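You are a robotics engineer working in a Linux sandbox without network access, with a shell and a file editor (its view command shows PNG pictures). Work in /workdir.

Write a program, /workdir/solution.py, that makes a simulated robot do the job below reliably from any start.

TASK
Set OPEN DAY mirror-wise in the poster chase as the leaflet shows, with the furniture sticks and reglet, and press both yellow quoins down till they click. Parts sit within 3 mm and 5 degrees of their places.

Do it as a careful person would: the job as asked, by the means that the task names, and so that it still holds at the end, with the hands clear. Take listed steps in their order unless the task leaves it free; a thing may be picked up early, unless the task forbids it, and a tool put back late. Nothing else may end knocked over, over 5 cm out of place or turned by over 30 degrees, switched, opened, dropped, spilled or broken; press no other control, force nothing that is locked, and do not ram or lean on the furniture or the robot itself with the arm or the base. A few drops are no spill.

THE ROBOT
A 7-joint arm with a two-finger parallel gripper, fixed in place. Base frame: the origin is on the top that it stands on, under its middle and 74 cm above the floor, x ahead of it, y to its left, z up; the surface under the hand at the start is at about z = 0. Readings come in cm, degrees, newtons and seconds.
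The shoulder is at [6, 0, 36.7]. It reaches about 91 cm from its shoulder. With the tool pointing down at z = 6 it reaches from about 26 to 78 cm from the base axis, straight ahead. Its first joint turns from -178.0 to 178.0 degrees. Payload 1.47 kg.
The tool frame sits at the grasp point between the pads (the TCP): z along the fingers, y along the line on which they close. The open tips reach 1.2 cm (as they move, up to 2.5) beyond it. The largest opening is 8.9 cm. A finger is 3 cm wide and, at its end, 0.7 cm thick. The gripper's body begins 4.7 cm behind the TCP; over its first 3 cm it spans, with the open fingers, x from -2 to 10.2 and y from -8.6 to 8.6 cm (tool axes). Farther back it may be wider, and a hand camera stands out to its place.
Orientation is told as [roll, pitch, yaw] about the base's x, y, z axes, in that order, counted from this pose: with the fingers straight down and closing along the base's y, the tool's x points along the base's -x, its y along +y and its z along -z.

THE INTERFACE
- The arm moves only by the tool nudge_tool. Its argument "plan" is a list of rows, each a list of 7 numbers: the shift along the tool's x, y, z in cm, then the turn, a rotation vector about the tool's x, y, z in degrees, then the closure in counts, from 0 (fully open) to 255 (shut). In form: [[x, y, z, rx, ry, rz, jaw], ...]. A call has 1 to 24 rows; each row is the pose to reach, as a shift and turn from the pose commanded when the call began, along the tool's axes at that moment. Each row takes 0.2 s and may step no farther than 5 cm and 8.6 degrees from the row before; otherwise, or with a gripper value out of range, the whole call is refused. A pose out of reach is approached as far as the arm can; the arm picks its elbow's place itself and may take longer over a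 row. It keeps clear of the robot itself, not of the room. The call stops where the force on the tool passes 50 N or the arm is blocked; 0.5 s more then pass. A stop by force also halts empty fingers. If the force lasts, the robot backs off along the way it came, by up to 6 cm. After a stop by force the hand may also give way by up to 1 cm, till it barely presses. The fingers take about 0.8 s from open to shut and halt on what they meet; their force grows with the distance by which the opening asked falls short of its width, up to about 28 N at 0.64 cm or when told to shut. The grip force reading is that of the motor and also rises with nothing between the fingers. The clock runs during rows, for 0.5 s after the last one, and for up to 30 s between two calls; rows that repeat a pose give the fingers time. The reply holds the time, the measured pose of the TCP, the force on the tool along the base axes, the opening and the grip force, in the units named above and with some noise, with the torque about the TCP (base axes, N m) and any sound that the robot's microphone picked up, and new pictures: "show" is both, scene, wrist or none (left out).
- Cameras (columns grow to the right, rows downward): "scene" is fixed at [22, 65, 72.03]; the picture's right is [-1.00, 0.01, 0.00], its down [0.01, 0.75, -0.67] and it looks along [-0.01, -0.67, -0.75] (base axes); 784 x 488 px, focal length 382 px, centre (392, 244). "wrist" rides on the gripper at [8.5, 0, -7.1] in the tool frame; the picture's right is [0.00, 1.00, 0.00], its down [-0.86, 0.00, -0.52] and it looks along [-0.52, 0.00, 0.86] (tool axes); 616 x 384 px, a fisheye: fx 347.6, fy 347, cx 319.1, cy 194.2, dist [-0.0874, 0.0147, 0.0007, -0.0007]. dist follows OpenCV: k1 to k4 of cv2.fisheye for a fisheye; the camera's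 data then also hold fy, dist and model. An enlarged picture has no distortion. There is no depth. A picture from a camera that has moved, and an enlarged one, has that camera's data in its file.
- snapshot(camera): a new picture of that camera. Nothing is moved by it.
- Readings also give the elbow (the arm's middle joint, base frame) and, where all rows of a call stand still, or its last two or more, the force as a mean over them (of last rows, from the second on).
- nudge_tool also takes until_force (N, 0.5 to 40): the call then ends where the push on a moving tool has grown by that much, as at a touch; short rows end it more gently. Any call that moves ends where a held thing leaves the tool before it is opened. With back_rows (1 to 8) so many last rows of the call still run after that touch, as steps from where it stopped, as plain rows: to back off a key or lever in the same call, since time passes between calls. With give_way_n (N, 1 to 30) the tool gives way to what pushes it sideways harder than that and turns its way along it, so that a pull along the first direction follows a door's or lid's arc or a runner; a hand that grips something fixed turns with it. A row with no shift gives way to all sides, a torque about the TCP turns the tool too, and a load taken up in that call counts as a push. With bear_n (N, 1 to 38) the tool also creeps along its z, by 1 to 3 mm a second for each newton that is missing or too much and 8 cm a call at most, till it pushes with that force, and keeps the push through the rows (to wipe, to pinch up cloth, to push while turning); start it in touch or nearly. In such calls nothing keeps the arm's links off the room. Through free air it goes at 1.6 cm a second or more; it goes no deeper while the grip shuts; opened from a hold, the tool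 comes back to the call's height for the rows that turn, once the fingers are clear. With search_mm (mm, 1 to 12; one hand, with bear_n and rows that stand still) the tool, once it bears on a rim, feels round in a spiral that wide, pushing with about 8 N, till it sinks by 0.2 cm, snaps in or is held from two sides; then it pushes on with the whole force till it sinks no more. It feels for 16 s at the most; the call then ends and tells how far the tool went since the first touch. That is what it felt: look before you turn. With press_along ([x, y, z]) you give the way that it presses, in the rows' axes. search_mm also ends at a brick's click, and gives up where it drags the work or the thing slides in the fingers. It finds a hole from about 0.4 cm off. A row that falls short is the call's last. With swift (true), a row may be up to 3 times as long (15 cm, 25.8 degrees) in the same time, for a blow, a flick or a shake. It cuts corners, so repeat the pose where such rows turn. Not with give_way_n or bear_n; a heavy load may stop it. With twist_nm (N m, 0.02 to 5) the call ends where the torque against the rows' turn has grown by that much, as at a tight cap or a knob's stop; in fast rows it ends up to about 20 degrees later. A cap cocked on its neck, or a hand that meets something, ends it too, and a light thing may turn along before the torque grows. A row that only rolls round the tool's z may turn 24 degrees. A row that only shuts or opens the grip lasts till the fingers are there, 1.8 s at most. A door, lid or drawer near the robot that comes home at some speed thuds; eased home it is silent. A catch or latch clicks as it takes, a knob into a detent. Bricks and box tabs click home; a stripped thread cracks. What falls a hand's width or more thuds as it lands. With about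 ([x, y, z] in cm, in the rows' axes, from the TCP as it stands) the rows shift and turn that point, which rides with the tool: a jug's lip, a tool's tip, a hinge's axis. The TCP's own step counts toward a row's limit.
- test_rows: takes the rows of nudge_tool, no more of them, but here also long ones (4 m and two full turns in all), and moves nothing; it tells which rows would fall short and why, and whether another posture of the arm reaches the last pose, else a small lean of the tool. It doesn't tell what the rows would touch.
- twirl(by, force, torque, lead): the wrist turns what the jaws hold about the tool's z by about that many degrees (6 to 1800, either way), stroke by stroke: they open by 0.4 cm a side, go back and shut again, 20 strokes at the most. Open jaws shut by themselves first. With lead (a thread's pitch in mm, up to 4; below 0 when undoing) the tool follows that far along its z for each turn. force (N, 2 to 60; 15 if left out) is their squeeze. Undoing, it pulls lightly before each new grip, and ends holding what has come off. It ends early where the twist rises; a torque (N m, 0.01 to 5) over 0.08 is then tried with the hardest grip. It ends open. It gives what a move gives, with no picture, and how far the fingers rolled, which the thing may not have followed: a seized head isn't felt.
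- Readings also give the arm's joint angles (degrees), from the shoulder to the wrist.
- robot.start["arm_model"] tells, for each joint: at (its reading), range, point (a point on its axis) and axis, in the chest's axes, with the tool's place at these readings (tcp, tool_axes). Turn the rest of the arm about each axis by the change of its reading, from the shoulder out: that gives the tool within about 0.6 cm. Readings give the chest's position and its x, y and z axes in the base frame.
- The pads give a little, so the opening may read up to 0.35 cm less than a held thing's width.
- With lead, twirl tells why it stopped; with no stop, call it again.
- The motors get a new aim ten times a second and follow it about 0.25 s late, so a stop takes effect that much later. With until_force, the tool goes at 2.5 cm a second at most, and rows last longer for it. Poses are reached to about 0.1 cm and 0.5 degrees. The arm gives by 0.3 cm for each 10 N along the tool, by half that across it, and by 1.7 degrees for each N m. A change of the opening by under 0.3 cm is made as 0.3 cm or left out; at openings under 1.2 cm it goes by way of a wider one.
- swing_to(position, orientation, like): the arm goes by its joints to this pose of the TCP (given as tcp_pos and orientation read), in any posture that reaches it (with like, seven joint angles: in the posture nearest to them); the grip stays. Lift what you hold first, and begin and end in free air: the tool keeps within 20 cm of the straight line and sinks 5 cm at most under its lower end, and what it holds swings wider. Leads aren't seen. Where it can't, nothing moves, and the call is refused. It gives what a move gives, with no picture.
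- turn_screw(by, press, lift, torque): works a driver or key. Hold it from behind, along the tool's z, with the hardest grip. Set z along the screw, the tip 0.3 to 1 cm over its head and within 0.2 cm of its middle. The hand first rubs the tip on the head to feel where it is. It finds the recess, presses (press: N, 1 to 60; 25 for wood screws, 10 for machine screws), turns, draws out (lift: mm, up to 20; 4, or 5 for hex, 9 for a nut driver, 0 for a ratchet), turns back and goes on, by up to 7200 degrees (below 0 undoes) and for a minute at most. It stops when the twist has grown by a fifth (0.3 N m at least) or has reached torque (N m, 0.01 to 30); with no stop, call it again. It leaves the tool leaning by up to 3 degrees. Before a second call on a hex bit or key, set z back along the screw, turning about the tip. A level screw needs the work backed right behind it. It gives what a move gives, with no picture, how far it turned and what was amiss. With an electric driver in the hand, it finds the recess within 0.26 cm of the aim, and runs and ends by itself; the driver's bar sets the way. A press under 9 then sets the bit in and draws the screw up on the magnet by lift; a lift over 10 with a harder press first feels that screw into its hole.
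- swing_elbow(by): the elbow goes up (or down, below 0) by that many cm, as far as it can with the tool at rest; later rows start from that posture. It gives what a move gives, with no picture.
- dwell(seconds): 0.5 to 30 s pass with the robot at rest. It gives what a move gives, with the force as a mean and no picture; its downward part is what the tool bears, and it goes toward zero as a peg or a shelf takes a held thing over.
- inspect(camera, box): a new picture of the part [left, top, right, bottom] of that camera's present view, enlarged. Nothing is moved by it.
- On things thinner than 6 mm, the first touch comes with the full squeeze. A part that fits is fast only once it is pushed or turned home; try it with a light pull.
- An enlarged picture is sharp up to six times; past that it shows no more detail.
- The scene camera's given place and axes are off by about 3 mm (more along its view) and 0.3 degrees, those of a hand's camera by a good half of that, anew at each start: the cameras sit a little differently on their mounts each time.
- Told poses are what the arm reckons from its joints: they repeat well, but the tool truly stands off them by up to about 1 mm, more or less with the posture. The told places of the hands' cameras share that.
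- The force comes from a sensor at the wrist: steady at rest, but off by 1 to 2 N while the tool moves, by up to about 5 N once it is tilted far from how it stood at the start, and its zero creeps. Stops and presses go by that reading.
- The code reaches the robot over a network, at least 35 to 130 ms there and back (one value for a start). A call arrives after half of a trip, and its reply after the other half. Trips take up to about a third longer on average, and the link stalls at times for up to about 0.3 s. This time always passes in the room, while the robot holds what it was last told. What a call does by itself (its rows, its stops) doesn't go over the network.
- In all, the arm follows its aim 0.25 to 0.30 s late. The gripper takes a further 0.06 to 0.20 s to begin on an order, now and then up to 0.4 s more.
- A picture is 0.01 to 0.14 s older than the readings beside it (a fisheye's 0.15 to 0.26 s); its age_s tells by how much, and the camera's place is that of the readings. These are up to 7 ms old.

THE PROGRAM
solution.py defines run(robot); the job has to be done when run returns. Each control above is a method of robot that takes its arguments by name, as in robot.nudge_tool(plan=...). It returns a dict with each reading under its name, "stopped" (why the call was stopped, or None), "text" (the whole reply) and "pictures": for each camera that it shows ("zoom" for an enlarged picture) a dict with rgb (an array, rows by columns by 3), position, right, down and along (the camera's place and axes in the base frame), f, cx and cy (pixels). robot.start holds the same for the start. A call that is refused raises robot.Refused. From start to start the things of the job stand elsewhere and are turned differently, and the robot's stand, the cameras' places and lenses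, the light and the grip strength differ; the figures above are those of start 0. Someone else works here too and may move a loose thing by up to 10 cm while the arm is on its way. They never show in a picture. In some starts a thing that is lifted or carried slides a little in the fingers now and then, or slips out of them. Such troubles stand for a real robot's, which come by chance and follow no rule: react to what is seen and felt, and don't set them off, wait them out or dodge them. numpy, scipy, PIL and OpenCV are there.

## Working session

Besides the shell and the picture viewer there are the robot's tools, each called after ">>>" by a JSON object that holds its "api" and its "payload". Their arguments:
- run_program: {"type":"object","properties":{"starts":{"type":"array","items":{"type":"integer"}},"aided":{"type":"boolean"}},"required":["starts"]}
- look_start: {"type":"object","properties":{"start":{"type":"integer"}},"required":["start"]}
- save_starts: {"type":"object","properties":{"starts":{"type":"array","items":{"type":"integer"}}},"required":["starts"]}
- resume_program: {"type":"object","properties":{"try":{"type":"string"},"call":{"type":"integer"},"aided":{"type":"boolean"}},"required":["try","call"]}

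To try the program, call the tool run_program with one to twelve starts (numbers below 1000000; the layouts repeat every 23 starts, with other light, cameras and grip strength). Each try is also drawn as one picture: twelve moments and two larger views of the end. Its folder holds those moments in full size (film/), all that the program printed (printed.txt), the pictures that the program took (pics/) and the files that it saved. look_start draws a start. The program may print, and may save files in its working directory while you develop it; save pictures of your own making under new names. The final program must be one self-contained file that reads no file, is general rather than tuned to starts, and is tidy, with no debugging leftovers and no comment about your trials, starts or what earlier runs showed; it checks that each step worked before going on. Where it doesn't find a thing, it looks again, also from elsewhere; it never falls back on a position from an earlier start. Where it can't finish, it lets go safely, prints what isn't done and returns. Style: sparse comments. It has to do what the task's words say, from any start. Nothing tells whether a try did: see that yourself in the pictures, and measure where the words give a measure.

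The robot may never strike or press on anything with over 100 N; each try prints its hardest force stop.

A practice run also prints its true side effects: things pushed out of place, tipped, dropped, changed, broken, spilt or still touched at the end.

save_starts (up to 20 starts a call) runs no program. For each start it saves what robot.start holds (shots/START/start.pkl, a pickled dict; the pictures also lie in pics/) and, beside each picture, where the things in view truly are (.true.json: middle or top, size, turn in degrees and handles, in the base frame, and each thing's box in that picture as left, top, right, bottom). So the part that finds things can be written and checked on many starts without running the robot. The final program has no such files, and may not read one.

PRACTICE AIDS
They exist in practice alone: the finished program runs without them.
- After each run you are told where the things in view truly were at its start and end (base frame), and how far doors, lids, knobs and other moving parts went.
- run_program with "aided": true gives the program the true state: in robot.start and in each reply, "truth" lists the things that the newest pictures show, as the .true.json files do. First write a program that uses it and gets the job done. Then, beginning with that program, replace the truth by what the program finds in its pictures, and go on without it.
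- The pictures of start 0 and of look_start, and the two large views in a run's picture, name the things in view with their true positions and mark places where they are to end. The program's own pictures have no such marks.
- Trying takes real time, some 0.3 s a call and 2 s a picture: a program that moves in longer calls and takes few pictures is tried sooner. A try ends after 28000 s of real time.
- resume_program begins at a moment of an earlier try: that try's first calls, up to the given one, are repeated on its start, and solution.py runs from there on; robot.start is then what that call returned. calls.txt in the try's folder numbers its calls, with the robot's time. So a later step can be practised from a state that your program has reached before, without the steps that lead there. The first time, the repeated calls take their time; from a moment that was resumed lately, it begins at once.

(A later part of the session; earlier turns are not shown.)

```bash
cd /workdir && cat src/1_model.py src/3_arm.py
```

```text
"""Sets OPEN DAY mirror-wise in the poster chase and locks it with the two quoins.

Lengths are in cm, angles in degrees, poses are 4 x 4 matrices.
"""
import collections
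import functools
import heapq
import itertools
from contextlib import suppress
from dataclasses import dataclass, replace

import cv2
import numpy as np
from numpy.linalg import inv, norm
from scipy.spatial import ConvexHull
from scipy.spatial.transform import Rotation

# The chase's frame: origin under its middle, y toward HEAD, x toward the short quoin.
INNER = (8.25, 7.85)
OUTER = (10.45, 10.05)
FLOOR, RIM = 0.4, 2.0
RED_MARKS = ((-4.4, 1.4, -8.7, -8.2), (8.6, 9.1, -2.1, 2.1))

LEAFLET_WIDTH, LEAFLET_HEIGHT, LEAFLET_LEAN = 42.0, 30.6, 30.0
LETTER_DEPTH, LETTER_HEIGHT, RELIEF = 5.1, 2.3, 0.25

# Each block's width and its raised glyph as seen from above, in tenths of a mm.
GLYPHS = {
    'O': (3.71, '20,-239 58,-230 88,-213 114,-190 136,-161 152,-124 164,-82 171,-28 171,28 164,82 152,124 136,161 '
                '114,190 88,213 58,230 20,239 -20,239 -58,230 -88,213 -114,190 -136,161 -152,124 -164,82 -171,28 '
                '-171,-28 -164,-82 -152,-124 -136,-161 -114,-190 -88,-213 -58,-230 -20,-239 | -13,-163 -47,-149 '
                '-76,-116 -94,-65 -100,0 -94,65 -76,116 -47,149 -13,163 13,163 47,149 76,116 94,65 100,0 94,-65 '
                '76,-116 47,-149 13,-163'),
    'P': (3.21, '144,-238 144,238 -27,239 -70,230 -96,215 -113,200 -132,171 -146,112 -146,74 -140,29 -128,-1 '
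                '-102,-38 -62,-63 -32,-70 73,-70 73,-238 | -61,37 -71,71 -69,116 -58,138 -38,156 -17,162 73,162 '
                '73,8 -21,8 -43,17'),
    'E': (2.91, '130,-237 130,238 -121,238 -121,161 63,161 63,41 -106,41 -106,-35 63,-35 63,-162 -130,-162 '
                '-130,-237'),
    'N': (3.60, '164,-237 164,237 77,237 -96,-124 -96,237 -164,237 -164,-237 -73,-237 96,119 96,-237'),
    'D': (4.21, '-38,-232 10,-238 195,-238 195,238 10,238 -39,231 -76,218 -111,199 -139,176 -164,142 -182,101 '
                '-192,60 -196,0 -192,-60 -182,-101 -164,-142 -139,-176 -111,-199 -76,-218 | -46,-141 -69,-119 '
                '-89,-86 -103,-24 -103,24 -89,86 -69,119 -46,141 -20,155 20,162 104,162 104,-162 20,-162 -20,-155'),
    'A': (4.71, '-220,-237 -130,-237 -86,-116 86,-116 130,-237 220,-237 56,238 -56,238 | -64,-38 0,161 64,-38'),
    'Y': (4.51, '-47,-237 47,-237 47,-42 208,238 113,238 0,42 -113,238 -208,238 -47,-42'),
    'B': (3.41, '-66,-234 -38,-238 154,-238 154,238 -40,238 -68,230 -92,218 -121,187 -136,135 -131,75 -110,36 '
                '-78,12 -119,-8 -140,-32 -152,-60 -156,-116 -152,-150 -135,-186 -96,-222 | -59,82 -62,116 -56,140 '
                '-44,155 -12,165 82,165 82,46 -14,46 -48,62 | -80,-122 -82,-82 -73,-56 -57,-40 -23,-30 82,-30 '
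                '82,-166 -21,-166 -46,-161 -68,-146'),
    'V': (4.01, '40,-237 183,237 103,237 0,-148 -103,237 -183,237 -40,-237'),
}


class Trouble(Exception):
    """A step did not work and has to be looked at and tried again."""


def shift(x=0.0, y=0.0, z=0.0):
    pose = np.eye(4)
    pose[:3, 3] = x, y, z
    return pose


def raised(pose, height):
    return shift(z=height) @ pose


def turn(axis, angle):
    i, j = {'x': (1, 2), 'y': (2, 0), 'z': (0, 1)}[axis]
    c, s = np.cos(np.radians(angle)), np.sin(np.radians(angle))
    pose = np.eye(4)
    pose[i, i], pose[i, j], pose[j, i], pose[j, j] = c, -s, s, c
    return pose


def twist(six):
    pose = shift(*six[:3])
    pose[:3, :3] = cv2.Rodrigues(np.radians(np.asarray(six[3:], float)))[0]
    return pose


def untwist(pose):
    return np.r_[pose[:3, 3], Rotation.from_matrix(pose[:3, :3]).as_rotvec(degrees=True)]


def apply(pose, points):
    return np.asarray(points, float) @ pose[:3, :3].T + pose[:3, 3]


def unit(v):
    return v / (norm(v, axis=-1, keepdims=True) + 1e-12)


def wrap(angle):
    return (angle + 180.0) % 360.0 - 180.0


def bearing(v):
    return np.degrees(np.arctan2(v[1], v[0]))


def tilt(pose):
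    return np.degrees(np.arccos(np.clip(pose[2, 2], -1, 1)))


def apart(a, b):
    return norm(a[:2, 3] - b[:2, 3])


def at_height(points, z):
    points = np.asarray(points, float)
    return np.concatenate([points[..., :2], np.full(points.shape[:-1] + (1,), float(z))], -1)


def pointing(heading, lean=0.0, roll=0.0):
    """The tool pointing down with its camera toward heading; lean tips the fingers that way."""
    return turn('z', heading) @ turn('x', 180) @ turn('y', lean) @ turn('x', roll)


@dataclass
class Box:
    pose: np.ndarray
    half: np.ndarray

    @classmethod
    def between(cls, low, high, frame=np.eye(4)):
        low, high = np.array(low, float), np.array(high, float)
        return cls(frame @ shift(*(low + high) / 2), abs(high - low) / 2)

    def grown(self, margin):
        return Box(self.pose, self.half + margin)

    def corners(self):
        return apply(self.pose, np.array(list(itertools.product((-1, 1), repeat=3))) * self.half)

    def skin(self, spacing):
        axes = [np.linspace(-h, h, int(np.ceil(2 * h / spacing)) + 1) for h in self.half]
        grid = np.stack(np.meshgrid(*axes), -1).reshape(-1, 3)
        return apply(self.pose, grid[(abs(grid) > self.half - 1e-6).any(1)])

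    def local(self, points):
        return (points - self.pose[:3, 3]) @ self.pose[:3, :3]

    def distance(self, points):
        d = abs(self.local(points)) - self.half
        return norm(np.maximum(d, 0), axis=-1) + np.minimum(d.max(-1), 0)

    def hides(self, eye, points):
        start = self.local(eye)
        ray = self.local(points) - start + 1e-9
        a, b = (-self.half - start) / ray, (self.half - start) / ray
        enter, leave = np.minimum(a, b).max(-1), np.maximum(a, b).min(-1)
        return (enter < leave) & (leave > 0) & (enter < 1 - 0.15 / norm(ray, axis=-1))


class Shape:
    """A convex part, centred, with z up as it stands in the forme and x along its line."""

    def __init__(self, name, kind, colour, size, corners=None, glyph=()):
        self.name, self.kind, self.colour, self.glyph = name, kind, colour, glyph
        self.size = np.array(size, float)
        self.corners = Box(np.eye(4), self.size / 2).corners() if corners is None else np.array(corners)
        self.top = self.corners[:, 2].max()
        self.radius = norm(self.size) / 2
        self.alike = [np.eye(4)]
        if kind != 'letter' or name in 'ON':
            self.alike.append(turn('z', 180))
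        if kind == 'stick':
            rolls = range(0, 360, 90 if size[1] == size[2] else 180)
            self.alike = [a @ turn('x', roll) for a in self.alike for roll in rolls]

        hull = ConvexHull(self.corners)
        rows = []
        for i, j in itertools.combinations(range(len(hull.simplices)), 2):
            shared = np.intersect1d(hull.simplices[i], hull.simplices[j])
            faces = hull.equations[[i, j], :3]
            if len(shared) == 2 and faces[0] @ faces[1] < 0.9999:
                a, b = self.corners[shared]
                rows += [(p, unit(b - a), *faces) for p in along(a, b)]
        self.edges = np.array(rows).transpose(1, 0, 2)
        rows = [(p, unit(b - a)) for loop in glyph for a, b in zip(loop, np.roll(loop, -1, 0)) for p in along(a, b)]
        self.strokes = np.array(rows).reshape(-1, 2, 3).transpose(1, 0, 2)

    def resting(self, attitude, x, y, ground=0.0):
        return shift(x, y, ground + abs(attitude[2, :3]) @ self.size / 2) @ attitude

    def usual_rests(self):
        return [turn('x', 90), np.eye(4)] if self.kind == 'quoin' else [np.eye(4)]

    def tumbled_rests(self):
        if self.kind == 'letter':
            return [turn('x', 90), turn('x', -90), turn('y', 90), turn('y', -90), turn('x', 180)]
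        if self.kind == 'quoin':
            return [turn('x', 180)]
        return [turn('x', 90)] if self.size[1] != self.size[2] else []

    def quarter_turns(self, pose):
        """How often it has to be turned over to be upright. A flat reglet goes by way of standing on its end."""
        if self.kind != 'stick':
            return round(tilt(pose) / 90)
        return 0 if any(tilt(pose @ alike) < 45 for alike in self.alike) else 1 if abs(pose[2, 0]) > 0.7 else 2

    def leans(self):
        if self.kind == 'stick':
            return [turn('y', angle) for angle in (0, 9, 20)]
        angles = (-50, -25, 25, 50) if self.kind == 'letter' else (-25, 25)
        return [np.eye(4)] + [turn(axis, angle) for axis in 'xy' for angle in angles]


def along(a, b, most=18):
    length = norm(b - a)
    count = min(most, int(np.ceil(length / 0.28))) if length > 0.2 else 0
    inset = min(0.2, length / 2)
    return [a + unit(b - a) * s for s in np.linspace(inset, length - inset, count)]


def letter_shape(name):
    width, text = GLYPHS[name]
    half = np.array([width, LETTER_DEPTH, LETTER_HEIGHT]) / 2
    loops = [np.array([pair.split(',') for pair in loop.split()], float) / 100 for loop in text.split('|')]
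    body = Box.between(-half, half - [0, 0, RELIEF]).corners()
    return Shape(name, 'letter', 'wood', 2 * half, body, [at_height(loop, half[2]) for loop in loops])


def quoin_shape(name, length):
    rings = ((-1.05, 0.22), (-0.15, 0.0), (0.98, 0.0), (1.05, 0.07))
    corners = [(sx * (length / 2 - inset), sy * (0.65 - inset), z)
               for z, inset in rings for sx in (-1, 1) for sy in (-1, 1)]
    return Shape(name, 'quoin', 'yellow', (length, 1.3, 2.1), corners)


SHAPES = {shape.name: shape for shape in [
    *map(letter_shape, GLYPHS),
    Shape('short stick', 'stick', 'wood', (13.5, 1.6, 1.6)),
    Shape('long stick', 'stick', 'wood', (15.6, 1.6, 1.6)),
    Shape('reglet', 'stick', 'red', (13.5, 0.8, 1.6)),
    quoin_shape('long quoin', 5.8),
    quoin_shape('short quoin', 4.2),
]}


@dataclass(eq=False)
class Part:
    """twin is the longer or shorter part that this may just as well be, while one of its ends is hidden."""
    shape: Shape
    pose: np.ndarray
    twin: 'Part' = None

    def box(self):
        return Box(self.pose, self.shape.size / 2)


def chase_walls(chase):
    (a, b), (c, d) = INNER, OUTER
    spans = ((-c, -d, -a, d), (a, -d, c, d), (-c, -d, c, -b), (-c, b, c, d),
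             (-5.0, -b, -4.5, -7.07), (1.5, -b, 2.0, -7.07), (7.47, -2.7, a, -2.2), (7.47, 2.2, a, 2.7))
    return [Box.between((x0, y0, 0), (x1, y1, RIM), chase) for x0, y0, x1, y1 in spans]


def leaflet_boxes(leaflet):
    """The leaning board and its stand; the frame lies at the board's foot with y to the back."""
    half = LEAFLET_WIDTH / 2
    return [Box.between((-half, 0, 0), (half, 1, LEAFLET_HEIGHT), leaflet @ turn('x', -LEAFLET_LEAN)),
            Box.between((-half, 7, 0), (half, 19.5, 13), leaflet),
            Box.between((-half, 0.5, 0), (half, 19.5, 1), leaflet)]


ROBOT_STAND = [Box.between((-14, -13.2, 6.8), (13.9, 21.8, 10))] + [
    Box.between((-11, -4.6, 0), (11, 4.6, 7), turn('z', a)) for a in (0, 45, 90, 135)]

OPENINGS = (0.0, 0.79, 1.69, 3.28, 5.08, 6.8, 8.89)
WIDE = OPENINGS[-1]
FINGER, FINGER_HALF_WIDTH = 0.7, 1.5


def jaw_counts(opening):
    return int(round(np.interp(opening, OPENINGS, (255, 230, 205, 160, 110, 60, 0))))


def tip_reach(opening):
    """How far the fingertips stand beyond the TCP."""
    return float(np.interp(opening, OPENINGS, (2.44, 2.49, 2.51, 2.47, 2.28, 1.93, 1.22)))


def finger_boxes(opening, hand=np.eye(4)):
    """Blade, rib and knuckle of each finger."""
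    y, tip = opening / 2, tip_reach(opening)
    spans = ((FINGER_HALF_WIDTH, FINGER, 0, 4.0), (0.9, 1.35, 0.8, 4.0), (1.4, 2.0, 4.0, 5.5), (1.4, 4.2, 5.3, 7.0))
    return [Box.between((-x, side * y, tip - back), (x, side * (y + thick), tip - front), hand)
            for side in (-1, 1) for x, thick, front, back in spans]


HAND_BODY = [Box.between(*span) for span in (
    ((-3.8, -5, -18), (3.8, 5, -7.7)), ((-5.3, -3, -12.3), (-3, 3, -7.8)),
    ((6.8, -3, -10.3), (10.3, 3, -6.4)), ((3, -3, -17), (9, 3, -8.5)))]
HAND_LENGTH, WRIST_OFFSET, STRETCH = 24.7, 7.6, 64.3


class Linkage:
    """The arm's geometry, for judging reach and the room that its links need."""

    def __init__(self, start, hand):
        model = start['arm_model']
        self.at, self.limits, self.hand = np.array(model['at']), np.array(model['range']), hand
        self.points, self.axes = np.array(model['point']) + start['chest position'], unit(np.array(model['axis']))
        self.shoulder = self.points[1]

    def forward(self, joints):
        pose, points, axes = np.eye(4), [], []
        for point, axis, angle in zip(self.points, self.axes, np.radians(joints - self.at)):
            points.append(pose[:3, :3] @ point + pose[:3, 3])
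            axes.append(pose[:3, :3] @ axis)
            link = np.eye(4)
            link[:3, :3] = cv2.Rodrigues(axis * angle)[0]
            link[:3, 3] = point - link[:3, :3] @ point
            pose = pose @ link
        return pose @ self.hand, np.array(points), np.array(axes)

    def azimuth(self, point):
        return bearing(point[:2] - self.shoulder[:2])

    def stretch(self, hand):
        heel = apply(hand, [0, 0, -HAND_LENGTH]) - self.shoulder
        return np.hypot(heel @ hand[:3, 2], norm(heel @ hand[:3, :2]) - WRIST_OFFSET)

    def inverse(self, hand):
        """Joint angles with the elbow up, or None."""
        if self.stretch(hand) > STRETCH:
            return None
        side = self.azimuth(apply(hand, [0, 0, -HAND_LENGTH]))
        joints = np.array([side, 20, 0, 130, 0, 45, wrap(side - heading_of(hand))])
        scale = np.array([1, 1, 1, 0.4, 0.4, 0.4])
        for count in range(30):
            pose, points, axes = self.forward(joints)
            spin = np.degrees(cv2.Rodrigues(hand[:3, :3] @ pose[:3, :3].T)[0].ravel())
            miss = np.r_[hand[:3, 3] - pose[:3, 3], spin] * scale
            if norm(miss) < 0.1 and count > 1:
                inside = (joints > self.limits[:, 0] + 3) & (joints < self.limits[:, 1] - 3)
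                return joints if inside.all() and abs(joints[6]) < 160 else None
            jacobian = (np.c_[np.radians(np.cross(axes, pose[:3, 3] - points)), axes] * scale).T
            relax = -joints * (0, 0, 0.3, 0, 0.03, 0, 0) * (count < 12)
            step = relax + jacobian.T @ np.linalg.solve(jacobian @ jacobian.T + 1e-4 * np.eye(6), miss - jacobian @ relax)
            joints = np.clip(joints + step / max(1, abs(step).max() / 25), *self.limits.T)
        return None

    def spheres(self, joints):
        hand, points, _ = self.forward(joints)
        centres = np.r_[apply(hand, [(0, 0, -20), (0, 0, -HAND_LENGTH)]), np.linspace(points[5], points[3], 7)]
        return centres, np.r_[5.5, 6.0, np.full(7, 7.5)]


def sweep(first, last):
    return np.linspace(first, last, 3 + int((abs(last - first) / (2.5, 2.5, 3, 3, 5, 5, 8)).max()))[1:-1]


def heading_of(hand):
    return wrap(bearing(hand[:, 1]) + 90)


def strain(joints):
    """How awkward a posture is: a swung or folded elbow, a twisted or bent-back wrist."""
    return (((joints[[2, 4, 6]] / (45, 90, 120)) ** 2).sum()
            + max(0, -28 - joints[1]) / 6 + max(0, joints[3] - 168) / 8 + max(0, -30 - joints[5]) / 20)


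def clearance(points, hand, opening, held=None, spheres=None, margin=0.6):
    """The room left between the hand, with what it holds and the arm, and the points or the table."""
    spread = 6 + 0.3 * opening
    fingers = finger_boxes(opening)
    boxes = fingers + HAND_BODY + [Box.between((-2.1, -spread, -9.5), (2.1, spread, -4.7))]
    margins = np.array([margin / 6 if i < len(fingers) else margin for i in range(len(boxes))])
    middles = np.array([box.pose[:3, 3] for box in boxes])
    halves = np.array([box.half for box in boxes]) + margins[:, None]
    local = apply(inv(hand), points)
    local = local[(abs(local - (0, 0, -6)) < (16, 12, 15)).all(1)]
    gaps = [(abs(local[:, None] - middles) - halves).max(-1).min(initial=3.0),
            (apply(hand, middles)[:, 2] - halves @ abs(hand[2, :3])).min()]
    if held is not None:
        gaps += [held.distance(local).min(initial=3.0), apply(hand, held.corners())[:, 2].min()]
    if spheres is not None:
        centres, radii = spheres[0], spheres[1] + margin - 0.6
        near = points[points[:, 2] > (centres[:, 2] - radii).min() - 3]
        gaps += [(norm(near[:, None] - centres, axis=-1) - radii).min(initial=3.0), (centres[:, 2] - radii).min()]
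    return min(gaps)


def steps_between(start, goal, step, angle=8.0):
    change = untwist(inv(start) @ goal)
    count = max(1, int(np.ceil(max(norm(change[:3]) / step, norm(change[3:]) / angle))))
    return [start @ twist(change * k / count) for k in range(1, count + 1)]


class Router:
    """Finds clear ways for the arm, as poses between which it goes by its joints."""

    def __init__(self, arm, points, held):
        self.arm, self.links, self.points, self.held = arm, arm.links, points, held

    def room(self, joints):
        hand = self.links.forward(joints)[0]
        return clearance(self.points, hand, self.arm.opening, self.held, self.links.spheres(joints))

    def passable(self, first, last):
        """Whether the arm keeps about as clear between two postures as it is in them."""
        least = min(self.room(first), self.room(last), 1.3) - 0.3
        return abs(last - first)[:6].max() < 70 and all(self.room(joints) > least for joints in sweep(first, last))

    def waypoints(self, start, goal):
        """Poses along the direct way, and higher, nearer to the robot or farther from it."""
        direct = [self.links.forward(joints)[0] for joints in np.linspace(self.arm.joints, self.links.inverse(goal), 5)]
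        for pose, height in zip([start, *direct[1:-1], goal], np.linspace(start[2, 3], goal[2, 3], 5)):
            outward = pose[:2, 3] - self.links.shoulder[:2]
            for out in (0, -10, 10, 36 - norm(outward), 48 - norm(outward)):
                for z in (height + 1.5, height + 5, height + 11, max(height + 16, 38)):
                    yield shift(*out * unit(outward), z - pose[2, 3]) @ pose

    def route(self, goal, refused=()):
        if self.links.inverse(goal) is None:
            raise Trouble('a place is out of reach')
        poses = [self.arm.aim, goal] + [pose for pose in self.waypoints(self.arm.aim, goal)
                                        if all(norm(pose - other) > 4 for other in refused)]
        weighted = np.array(poses) * (6, 6, 6, 1) * [[1], [1], [1.8], [0]]
        lengths = norm(weighted[:, None] - weighted, axis=(2, 3))

        @functools.cache
        def posture(i):
            joints = self.links.inverse(poses[i]) if i else self.arm.joints
            return joints if i < 2 or joints is not None and self.room(joints) > 1 and joints[1] > -40 else None

        queue, reached = [(0.0, 0.0, (0,))], set()
        while queue:
            _, spent, way = heapq.heappop(queue)
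            here = way[-1]
            if here in reached or posture(here) is None or here and not self.passable(posture(way[-2]), posture(here)):
                continue
            if here == 1:
                return [poses[i] for i in way[1:]]
            reached.add(here)
            for there, cost in enumerate(spent + lengths[here] + 5):
                heapq.heappush(queue, (cost + lengths[there, 1] + 5 * (there != 1), cost, way + (there,)))
        raise Trouble('no clear way for the arm')


class Arm:
    """Moves the hand through poses in the base frame and takes pictures with its camera."""

    def __init__(self, robot):
        self.robot, self.camera, self.clicked = robot, Camera(), False
        self.read(robot.start)
        self.aim, self.jaw = self.pose, jaw_counts(self.opening)
        self.links = Linkage(robot.start, self.pose)
        self.lens = View(robot.start['pictures']['wrist'], self.camera, self.pose, self.opening)

    def read(self, reply):
        self.reply, self.opening, self.joints = reply, reply['gripper_width'], np.array(reply['joint angles'])
        self.clicked |= any(sound in str(reply.get('heard')) for sound in ('click', 'snap'))
        roll, pitch, yaw = reply['orientation']
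        attitude = turn('z', yaw) @ turn('y', pitch) @ turn('x', roll) @ turn('y', 180)
        self.pose = raised(shift(*reply['tcp_pos']) @ attitude, -self.camera.level)

    def set_level(self, height):
        """Counts heights from this one from now on."""
        self.camera.level += height
        self.pose, self.aim = raised(self.pose, -height), raised(self.aim, -height)

    def send(self, poses, **options):
        """Runs one call. Rows count from the commanded pose, so that is tracked apart from the measured one."""
        before = self.aim
        rows = [[*map(float, untwist(inv(before) @ pose)), self.jaw] for pose in poses]
        self.read(self.robot.nudge_tool(plan=rows, **options))
        self.aim = poses[-1]
        if self.reply['stopped']:
            way = [pose for a, b in zip([before] + poses, poses) for pose in steps_between(a, b, 0.02, 0.2)]
            self.aim = min([before] + way, key=lambda pose: norm((pose - self.pose) * (5, 5, 5, 1)))
        miss = untwist(inv(self.aim) @ self.pose)
        astray = norm(miss[:3]) > 0.45 or norm(miss[3:]) > 1.6
        self.aim = self.pose if astray else self.aim @ twist(miss * (0.1 if options else 0.3))
        return self.reply['stopped'] or ('the hand fell short' if astray and not options else None)

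    def move(self, *goals, step=4.0):
        poses = [pose for a, b in zip((self.aim,) + goals, goals) for pose in steps_between(a, b, step)]
        poses += poses[-1:]
        for chunk in np.array_split(poses, int(np.ceil(len(poses) / 21))):
            reason = self.send(list(chunk))
            if reason:
                raise Trouble(reason)

    def feel(self, goal, force=5.0, step=0.3):
        """Moves slowly toward goal till something pushes back; returns the way that was left."""
        poses = steps_between(self.aim, goal, step, 1.0)
        for chunk in np.array_split(poses, int(np.ceil(len(poses) / 24))):
            reason = self.send(list(chunk), until_force=force)
            if reason and 'force' not in reason:
                raise Trouble(reason)
            if reason:
                return norm(goal[:3, 3] - self.aim[:3, 3]) + 1e-3
        return 0.0

    def grip(self, opening):
        if self.jaw != jaw_counts(opening):
            self.jaw = jaw_counts(opening)
            self.send([self.aim])

    def swing(self, goal):
        """Goes by the joints, always to the same posture: the arm's own error changes with it."""
        angles = Rotation.from_matrix((goal @ turn('y', 180))[:3, :3]).as_euler('xyz', degrees=True)
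        try:
            self.read(self.robot.swing_to(position=raised(goal, self.camera.level)[:3, 3].tolist(),
                                          orientation=angles.tolist(), like=self.links.inverse(goal).tolist()))
        except self.robot.Refused:
            return False
        self.aim = self.pose if self.reply['stopped'] else goal
        if self.reply['stopped']:
            raise Trouble(self.reply['stopped'])
        return True

    def follow(self, goal):
        """Takes the way of a swing in rows, which leaves the elbow to the arm."""
        self.move(*[self.links.forward(joints)[0] for joints in sweep(self.joints, self.links.inverse(goal))], goal)

    def settle(self):
        self.read(self.robot.dwell(seconds=1.0))
        if norm(self.pose - self.aim) > 0.15:
            self.aim = self.pose

    def snapshot(self):
        return View(self.robot.snapshot(camera='wrist')['pictures']['wrist'], self.camera, self.pose, self.opening)

    def zoom(self, points):
        """An enlarged picture that just holds the points, as far as they are in view."""
        pixels = self.lens.project(apply(self.lens.hand @ inv(self.pose), points))
        size = np.array([self.lens.width, self.lens.height])
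        low, high = np.clip(pixels.min(0), 0, size - 90), np.clip(pixels.max(0), 90, size)
        half = np.maximum((high - low) / 2 + 4, 45)
        box = np.r_[np.maximum((low + high) / 2 - half, 0), np.minimum((low + high) / 2 + half, size)]
        reply = self.robot.inspect(camera='wrist', box=[int(edge) for edge in box])
        return View(reply['pictures']['zoom'], self.camera, self.pose, self.opening)
```

```bash
cd /workdir && cat src/4_bench.py
```

```text
SURE = 0.66


def guesses(shapes, tumbled=False):
    return [(shape, rest) for shape in shapes for rest in (shape.tumbled_rests() if tumbled else shape.usual_rests())]


def ring(middle, radius):
    return np.array([apply(shift(*middle[:2]) @ turn('z', a), [radius, 0, 1]) for a in range(0, 360, 30)])


class Bench:
    """What is known to stand on the table."""

    def __init__(self, table, fixtures, chase):
        self.table, self.fixtures, self.chase = table, fixtures, chase
        self.loose, self.placed, self.unknown, self.last_seen = [], {}, [], {}

    def parts(self, but=None):
        return [part for part in (*self.loose, *self.placed.values()) if part is not but]

    def missing(self):
        """The shapes that may still lie about."""
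        known = [slot.shape for slot in self.placed]
        return [shape for shape in SHAPES.values() if known.count(shape) < 1 + (shape.name == 'short stick')]

    def kin(self, shape):
        return [other for other in self.missing() if (other.kind, other.colour) == (shape.kind, shape.colour)]

    def candidates(self, shape):
        if not any(part.shape is shape for part in self.loose):
            self.loose = [part.twin if part.twin and part.twin.shape is shape else part for part in self.loose]
        return [part for part in self.loose if part.shape is shape]

    def boxes(self, but=None):
        return self.fixtures + chase_walls(self.chase) + [part.box() for part in self.parts(but)]

    def screens(self, near, but=None):
        small = [box for box in self.boxes(but)[len(self.fixtures):] if box.distance(at_height(near, 1)) < 13]
        return [box.grown(0.5) for box in self.fixtures] + small

    def obstacles(self, but=None):
        boxes = self.boxes(but) + [Box(shift(*spot[:2], 1.2), np.array([2, 2, 1.2])) for spot in self.unknown]
        return np.concatenate([box.skin(0.55 if box.half[2] < 1.2 and box.half.max() < 11 else 1.5) for box in boxes])

    def in_chase(self, point, margin=0.0):
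        return (abs(apply(inv(self.chase), at_height(point, 0))[:2]) < np.array(INNER) + margin).all()

    def ground(self, point):
        return FLOOR if self.in_chase(point) else 0.0

    def forget(self, part):
        self.last_seen[part.shape] = part.pose[:3, 3]
        if part in self.loose:
            self.loose.remove(part)

    def shown(self, view, part):
        """The share of the part's top that the view sees."""
        top = at_height(part.box().skin(1.0), part.box().corners()[:, 2].max())
        return view.sees(top, self.screens(part.pose[:3, 3], part)).mean()

    def identify(self, view, spot, radius, shapes, but=None):
        screens, results = self.screens(spot, but), []
        for tumbled in (False, True):
            results += recognise(view, spot, radius, guesses(shapes, tumbled), screens, self.ground(spot))[:1]
            if results and results[0][0] > 0.78 and results[0][1].kind != 'quoin':
                break
        score, shape, pose = max(results, key=lambda t: t[0], default=(0, None, None))
        if score < SURE:
            return None
        part, length = Part(shape, pose), shape.size[0]
        front, back = 1 * view.sees(apply(pose, np.outer((1, -1), (length / 2 + 0.3, 0, 0))), screens)
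        for other in self.kin(shape):
            if other is not shape and not shape.glyph and front + back < 2:
                part.twin = Part(other, pose @ shift((front - back) * (length - other.size[0]) / 2), part)
        return part

    def measure(self, view, part):
        """The pose of a part that stands in the chase, or None if it is not about where it should be."""
        place = part.pose[:3, 3]
        results = recognise(view, place, 1.0, [(part.shape, np.eye(4))], self.screens(place, part), FLOOR)
        return results[0][2] if results and results[0][0] > 0.5 else None

    def track_chase(self, view, hidden=(), guess=None):
        """Brings the pose of the chase and of what is in it up to date; False if it is not there."""
        before = self.chase
        if guess is not None:
            self.move_chase(guess)
        spread, reaches = ((0.3, 0.3, 0.001, 0.001, 0.001, 0.2), ()) if guess is None else (LYING, (1.2, 0.6))
        screens = self.screens(self.chase[:3, 3]) + list(hidden)
        pose, share = fit([view], chase_outline, self.chase, spread, reaches + (0.4, 0.2, 0.1), screens)
        self.move_chase(pose if share > 0.3 else before)
        return share > 0.3

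    def move_chase(self, pose):
        for part in self.placed.values():
            part.pose = pose @ inv(self.chase) @ part.pose
        self.chase = pose

    def locate(self, views, shape, spot, radius):
        """Finds a part that may lean or lie on other things, from two sides; returns it with its score."""
        screens, results = self.screens(spot), []
        rests = [(shape, lean @ rest) for rest in shape.usual_rests() + shape.tumbled_rests() for lean in shape.leans()]
        for (view, other), ground in itertools.product((views, views[::-1]), (0.2, 2.4)):
            for _, _, pose in match_stencils(view, spot, radius, rests, screens, ground, self.parts())[:4]:
                ray = (view.eye - pose[:3, 3]) / (view.eye[2] - pose[2, 3])
                pose = max((shift(*ray * rise) @ pose for rise in np.arange(-1.2, 1.3, 0.4)),
                           key=lambda pose: likeness(other, shape, pose, screens))
                for reaches in ((0.8, 0.5), (0.4, 0.2, 0.1)):
                    pose, share = fit_part(views, shape, pose, spread=LOOSE, reaches=reaches, screens=screens)
                if not self.taken(pose):
                    score = 0.3 * share + 0.35 * sum(likeness(each, shape, pose, screens) for each in views)
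                    results.append((score, Part(shape, self.settled(shape, pose))))
        return max(results, key=lambda t: t[0], default=(0.0, None))

    def taken(self, pose):
        return any(part.box().distance(pose[:3, 3]) < 0.1 for part in self.parts())

    def flattened(self, shape, pose):
        frame = resting_frame(pose)
        return shape.resting(turn('z', bearing(frame[:, 0])) @ inv(frame) @ pose, *pose[:2, 3], self.ground(pose[:3, 3]))

    def settled(self, shape, pose):
        """The pose, laid flat on the ground if it is nearly so."""
        flat = self.flattened(shape, pose)
        return flat if abs(apply(flat - pose, shape.corners)).max() < 0.3 else pose

    def lies_flat(self, part):
        return part.pose[2, 3] < 4 and self.settled(part.shape, part.pose) is not part.pose

    def observe(self, view, middle, radius):
        """Brings the loose parts round a place up to date from a picture."""
        for part in list(self.loose):
            screens = self.screens(part.pose[:3, 3], part)
            if self.shown(view, part) > 0.75 and judge(view, part.shape, part.pose, screens)[0] < 0.5:
                self.forget(part)
        grid = Grid.around(middle, radius, 0.0, 0.15)
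        self.unknown = [spot for spot in self.unknown
                        if norm(spot[:2] - middle[:2]) > radius or not view.sees(spot[None])[0]]
        warm = (evidence(view, grid, [])['any'] > 0) & (self.table.margin(grid.points) > 0.3)
        for _ in range(3):
            for box in [box.grown(1.2) for box in self.fixtures] + self.boxes():
                warm[warm] = ~box.grown(0.4).hides(view.eye, grid.points[warm])
            count, unknown = len(self.loose), []
            for spot in patches(grid, warm):
                spot += (view.eye - spot) / view.eye[2]
                part = self.identify(view, spot, 3.5, self.missing())
                if part and not self.taken(part.pose):
                    self.loose.append(part)
                else:
                    unknown.append(spot)
            if len(self.loose) == count:
                break
        self.unknown += unknown

    def free_spots(self, part):
        """Open places within easy reach to set a part down on, the best first."""
        spots = Grid((0, -70), (75, 70), 1.0, 2.0).points.reshape(-1, 3)
        distance = norm(spots[:, :2] - (6, 0), axis=1)
        boxes = self.boxes(part) + [Box(self.chase, np.array([*OUTER, RIM]))]
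        room = np.min([box.distance(at_height(spots, np.clip(box.pose[2, 3], 1, 8))) for box in boxes]
                      + [box.distance(spots) - 3 for box in self.fixtures]
                      + [norm(spots - spot, axis=1) - 3 for spot in self.unknown] + [self.table.margin(spots) - 1], 0)
        cost = (abs(distance - 43) / 8 - np.minimum(room, part.shape.radius + 4)
                + norm(spots - part.pose[:3, 3], axis=1) / 25)
        chosen = []
        for i in np.argsort(cost):
            spacing = 3.9 if len(chosen) < 6 else 5.9
            if room[i] > 2.5 and 24 < distance[i] < 72 and all(norm(spots[i] - spot) > spacing for spot in chosen):
                chosen.append(spots[i])
        return chosen[:40]


@dataclass(eq=False)
class Slot:
    """A place in the forme. Its part is lowered short of it by gap and then pushed home along the slot's y."""
    title: str
    name: str
    x: float
    y: float
    yaw: float = 0.0
    gap: float = 1.05
    depth: float = 1.3

    @property
    def shape(self):
        return SHAPES[self.name]

    @property
    def narrow(self):
        return self.shape.kind == 'stick' and self.gap < 1

    def pose(self, chase):
        return chase @ shift(self.x, self.y, FLOOR + self.shape.size[2] / 2) @ turn('z', self.yaw)

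    def offset(self, chase, pose):
        offsets = [untwist(inv(self.pose(chase)) @ pose @ alike) for alike in self.shape.alike]
        return min(offsets, key=lambda six: norm(six[3:]))

    def nearly_holds(self, chase, part):
        x, y, z, roll, pitch, yaw = self.offset(chase, part.pose)
        return (part.shape is self.shape and -0.4 < x < 0.6 + self.gap and -self.gap - 0.6 < y < 0.4 and z < 1.0
                and abs(yaw) < 12 and max(abs(roll), abs(pitch)) < 5)


FORME = [
    Slot('head stick', 'short stick', -1.5, 7.05, gap=1.85, depth=1.2),
    Slot('letter N', 'N', -6.45, 3.7), Slot('letter E', 'E', -3.2, 3.7),
    Slot('letter P', 'P', -0.15, 3.7), Slot('letter O', 'O', 3.3, 3.7),
    Slot('reglet', 'reglet', -1.5, 0.75, gap=1.85, depth=1.2),
    Slot('letter Y', 'Y', -6.0, -2.2), Slot('letter A', 'A', -1.4, -2.2), Slot('letter D', 'D', 3.05, -2.2),
    Slot('foot stick', 'short stick', -1.5, -5.55, gap=0.36, depth=0.5),
    Slot('side stick', 'long stick', 6.05, 0.0, 90, gap=0.31, depth=0.5),
    Slot('long quoin', 'long quoin', -1.5, -7.12, gap=0.0, depth=0.6),
    Slot('short quoin', 'short quoin', 7.56, 0.0, 90, gap=0.0, depth=0.6),
]


@dataclass
class Transfer:
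    """Take the part lying at source with the hand at pick; once it is held, the hand is at grasp in its frame.

    Then set it down at target, or bring it to the chase with its frame turned by alike.
    """
    source: np.ndarray
    pick: np.ndarray
    grasp: np.ndarray
    opening: float
    width: float
    cost: float = 0.0
    target: np.ndarray = None
    alike: np.ndarray = None


def resting_frame(pose):
    """The part's frame with its axes swapped so that z is the one nearest to upward."""
    swaps = [np.eye(4), turn('x', 180)] + [turn(axis, angle) for axis in 'xy' for angle in (90, -90)]
    return min((pose @ swap for swap in swaps), key=tilt)


def hover_over(hand):
    return raised(hand, 3.5) @ shift(1.5, 0, -5.5)


class Planner:
    """Chooses how to take one part and where to put it on its way to the slot; with no slot, just out of the way."""

    def __init__(self, arm, bench, part, slot=None):
        self.margin, self.targets, self.prospects = 0.65, {}, {}
        self.links, self.bench, self.part, self.shape, self.slot = arm.links, bench, part, part.shape, slot
        self.points, self.spots = bench.obstacles(part), bench.free_spots(part)

    def effort(self, hand, opening, margin):
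        joints = self.links.inverse(hand)
        if joints is None or clearance(self.points, hand, opening, None, self.links.spheres(joints), margin) < 0:
            return np.inf
        return strain(joints)

    def approach(self, pose, hand, width, cost=0.0):
        """The transfer that starts with this grasp of the part lying at pose, if the hand can get there."""
        # Plans for later steps keep more room, so that they still hold once the part has been measured again.
        margin = self.margin + 0.4 * (pose is not self.part.pose)
        if self.links.stretch(hand) > STRETCH - margin / 2:
            return None
        own = Box(pose, self.shape.size / 2).skin(0.5)
        near = self.points[norm(self.points - hand[:3, 3], axis=1) < 24]
        if clearance(near, hand, width, margin=margin) < 0:
            return None
        for extra, penalty in ((1.8, 0), (2.8, 0.1), (1.1, 0.3), (0.7, 0.8), (4.2, 0.8)):
            opening = min(width + extra, WIDE)
            if clearance(np.r_[near, own], hand, opening, margin=margin) > 0:
                cost += penalty + self.effort(hand, opening, margin)
                ways = (raised(hand, 1.2), raised(hand, 4), hover_over(hand))
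                if cost < np.inf and all(self.effort(way, opening, margin) < np.inf for way in ways):
                    return Transfer(pose, hand, inv(pose) @ hand, opening, width, cost)
                break
        return None

    def final(self, pose):
        """The transfer from pose straight into the chase, if there is one."""
        length, width, height = self.shape.size
        offset = max(0.0, 1.85 - length / 2)
        options = []
        for heading, alike in itertools.product((0, 180), self.shape.alike):
            if tilt(pose @ alike) < 3:
                grasp = shift(offset, 0, height / 2 - self.slot.depth + tip_reach(width)) @ pointing(heading)
                cost = self.effort(raised(self.slot.pose(self.bench.chase), 3.5) @ grasp, width, 0.3)
                transfer = self.approach(pose, pose @ alike @ grasp, width, cost)
                options += [replace(transfer, alike=alike)] if transfer else []
        return min(options, key=lambda transfer: transfer.cost, default=None)

    def grasps(self, pose, leans, skews=((0, 0),)):
        """The feasible grasps of the part at pose, the plainest first. A skew is a roll and a yaw.

        The closing fingers turn the part by the yaw.
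        """
        options = []
        for heading in (0, 90, 180, 270):
            frame = resting_frame(pose) @ turn('z', heading)
            length, width, height = abs(frame[:3, :3].T @ pose[:3, :3]) @ self.shape.size
            away = abs(wrap(bearing(frame[:, 0]) - self.links.azimuth(frame[:, 3])))
            offsets = (0, -2.5, 2.5, -5, 5) if length > 10 else (0, -0.8, 0.8) if max(length, height / 2.5) > 2.5 else (0,)
            for lean, (roll, yaw), offset in itertools.product(leans, skews, offsets if width < 7 else ()):
                attitude = pointing(0, 0, roll) @ turn('y', lean)
                droop = abs(attitude[2, :2]) @ (FINGER_HALF_WIDTH + 0.1, width / 2 + 1.7)
                tips = max(0.22 + droop, height - 1.5 if height < 10 else height / 2)
                if tips - 1.3 * abs(attitude[2, 0]) + width / 2 * abs(attitude[2, 1]) < height + 0.15 * (width < 2):
                    pinch, tool = frame @ shift(offset, 0, tips - height / 2), attitude @ shift(z=-tip_reach(width))
                    cost = abs(lean) / 35 + abs(roll) / 8 + abs(yaw) / 8 + abs(offset) / length * 3 + (away / 110) ** 2
                    options.append((cost, pinch @ turn('z', yaw) @ tool, inv(pose) @ pinch @ tool, width))
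        for cost, hand, grasp, width in sorted(options, key=lambda option: option[0]):
            transfer = self.approach(pose, hand, width, cost)
            if transfer:
                yield replace(transfer, grasp=grasp)

    def righting(self, pose):
        """A transfer in which a quarter turn of the hand brings the part nearer to upright, if there is one."""
        turns = self.shape.quarter_turns(pose)
        for transfer in self.grasps(pose, (55, 60, 50, -35, -30)) if turns else ():
            for angle in (90, -90):
                result = transfer.pick @ turn('y', angle) @ inv(transfer.grasp)
                hand = self.shape.resting(inv(resting_frame(result)) @ result, 0, 0) @ transfer.grasp
                if (hand[2, 2] < -0.4 and self.shape.quarter_turns(result) < turns
                        and clearance(self.points[:0], hand, transfer.width) > 0):
                    key = tuple(transfer.grasp.round(2).ravel())
                    if key not in self.targets:
                        self.targets[key] = self.destination(transfer.grasp, transfer.width, result)
                    transfer.target = self.targets[key]
                    if transfer.target is not None:
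                        return transfer
        return None

    def prospect(self, pose):
        """The cost of the next step, were the part lying at pose."""
        if norm((pose - self.part.pose) * (5, 5, 5, 1)) < 2:
            return np.inf
        key = tuple(pose.round(2).ravel())
        if self.slot and key not in self.prospects:
            transfer = self.final(pose) or self.righting(pose)
            self.prospects[key] = transfer.cost if transfer else np.inf
        return self.prospects.get(key, 0.0)

    def destination(self, grasp, width, attitude):
        """A pose on the table, as level as attitude allows, that this grasp can reach and the job can go on from."""
        attitude = inv(resting_frame(attitude)) @ attitude
        best = np.inf, None
        for count, spot in enumerate(self.spots):
            for yaw in range(0, 360, 30):
                pose = self.shape.resting(turn('z', yaw + self.links.azimuth(spot)) @ attitude, *spot[:2])
                box = Box(pose, self.shape.size / 2)
                if box.distance(self.points).min() < 1.5 or self.bench.table.margin(box.corners()).min() < 2.5:
                    continue
                transfer = self.approach(pose, pose @ grasp, width, 0.3 * count)
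                if transfer and transfer.cost < best[0]:
                    best = min(best, (transfer.cost + self.prospect(pose), pose), key=lambda option: option[0])
            if best[0] < 2.5 + 0.7 * count:
                break
        return best[1]

    def fetching(self, pose):
        """A transfer to a place on the table where the part is easier to take."""
        skews = [(0, 0)] + [(sign * roll, sign * yaw) for sign in (-1, 1)
                            for roll, yaw in ((10, 0), (18, 0), (26, 0), (0, 15), (0, 28), (0, 38))]
        for transfer in itertools.islice(self.grasps(pose, (0, 15, -15, 30, -30, 40, 50, 57), skews), 10):
            transfer.target = self.destination(transfer.grasp, transfer.width, pose)
            if transfer.target is not None:
                return transfer
        raise Trouble(f'there is no way to take the {self.shape.name}')

    def plan(self):
        pose = self.part.pose
        return self.slot and (self.final(pose) or self.righting(pose)) or self.fetching(pose)

    def revise(self, earlier):
        """The earlier transfer for where the part is now known to lie, or a new one if that no longer does."""
        hand, margin, self.margin = self.part.pose @ inv(earlier.source) @ earlier.pick, self.margin, 0.3
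        transfer, self.margin = self.approach(self.part.pose, hand, earlier.width), margin
        if transfer is None or norm((hand - earlier.pick) * (5, 5, 5, 1)) > 2:
            return self.plan()
        return replace(earlier, source=self.part.pose, pick=hand, opening=transfer.opening)
```

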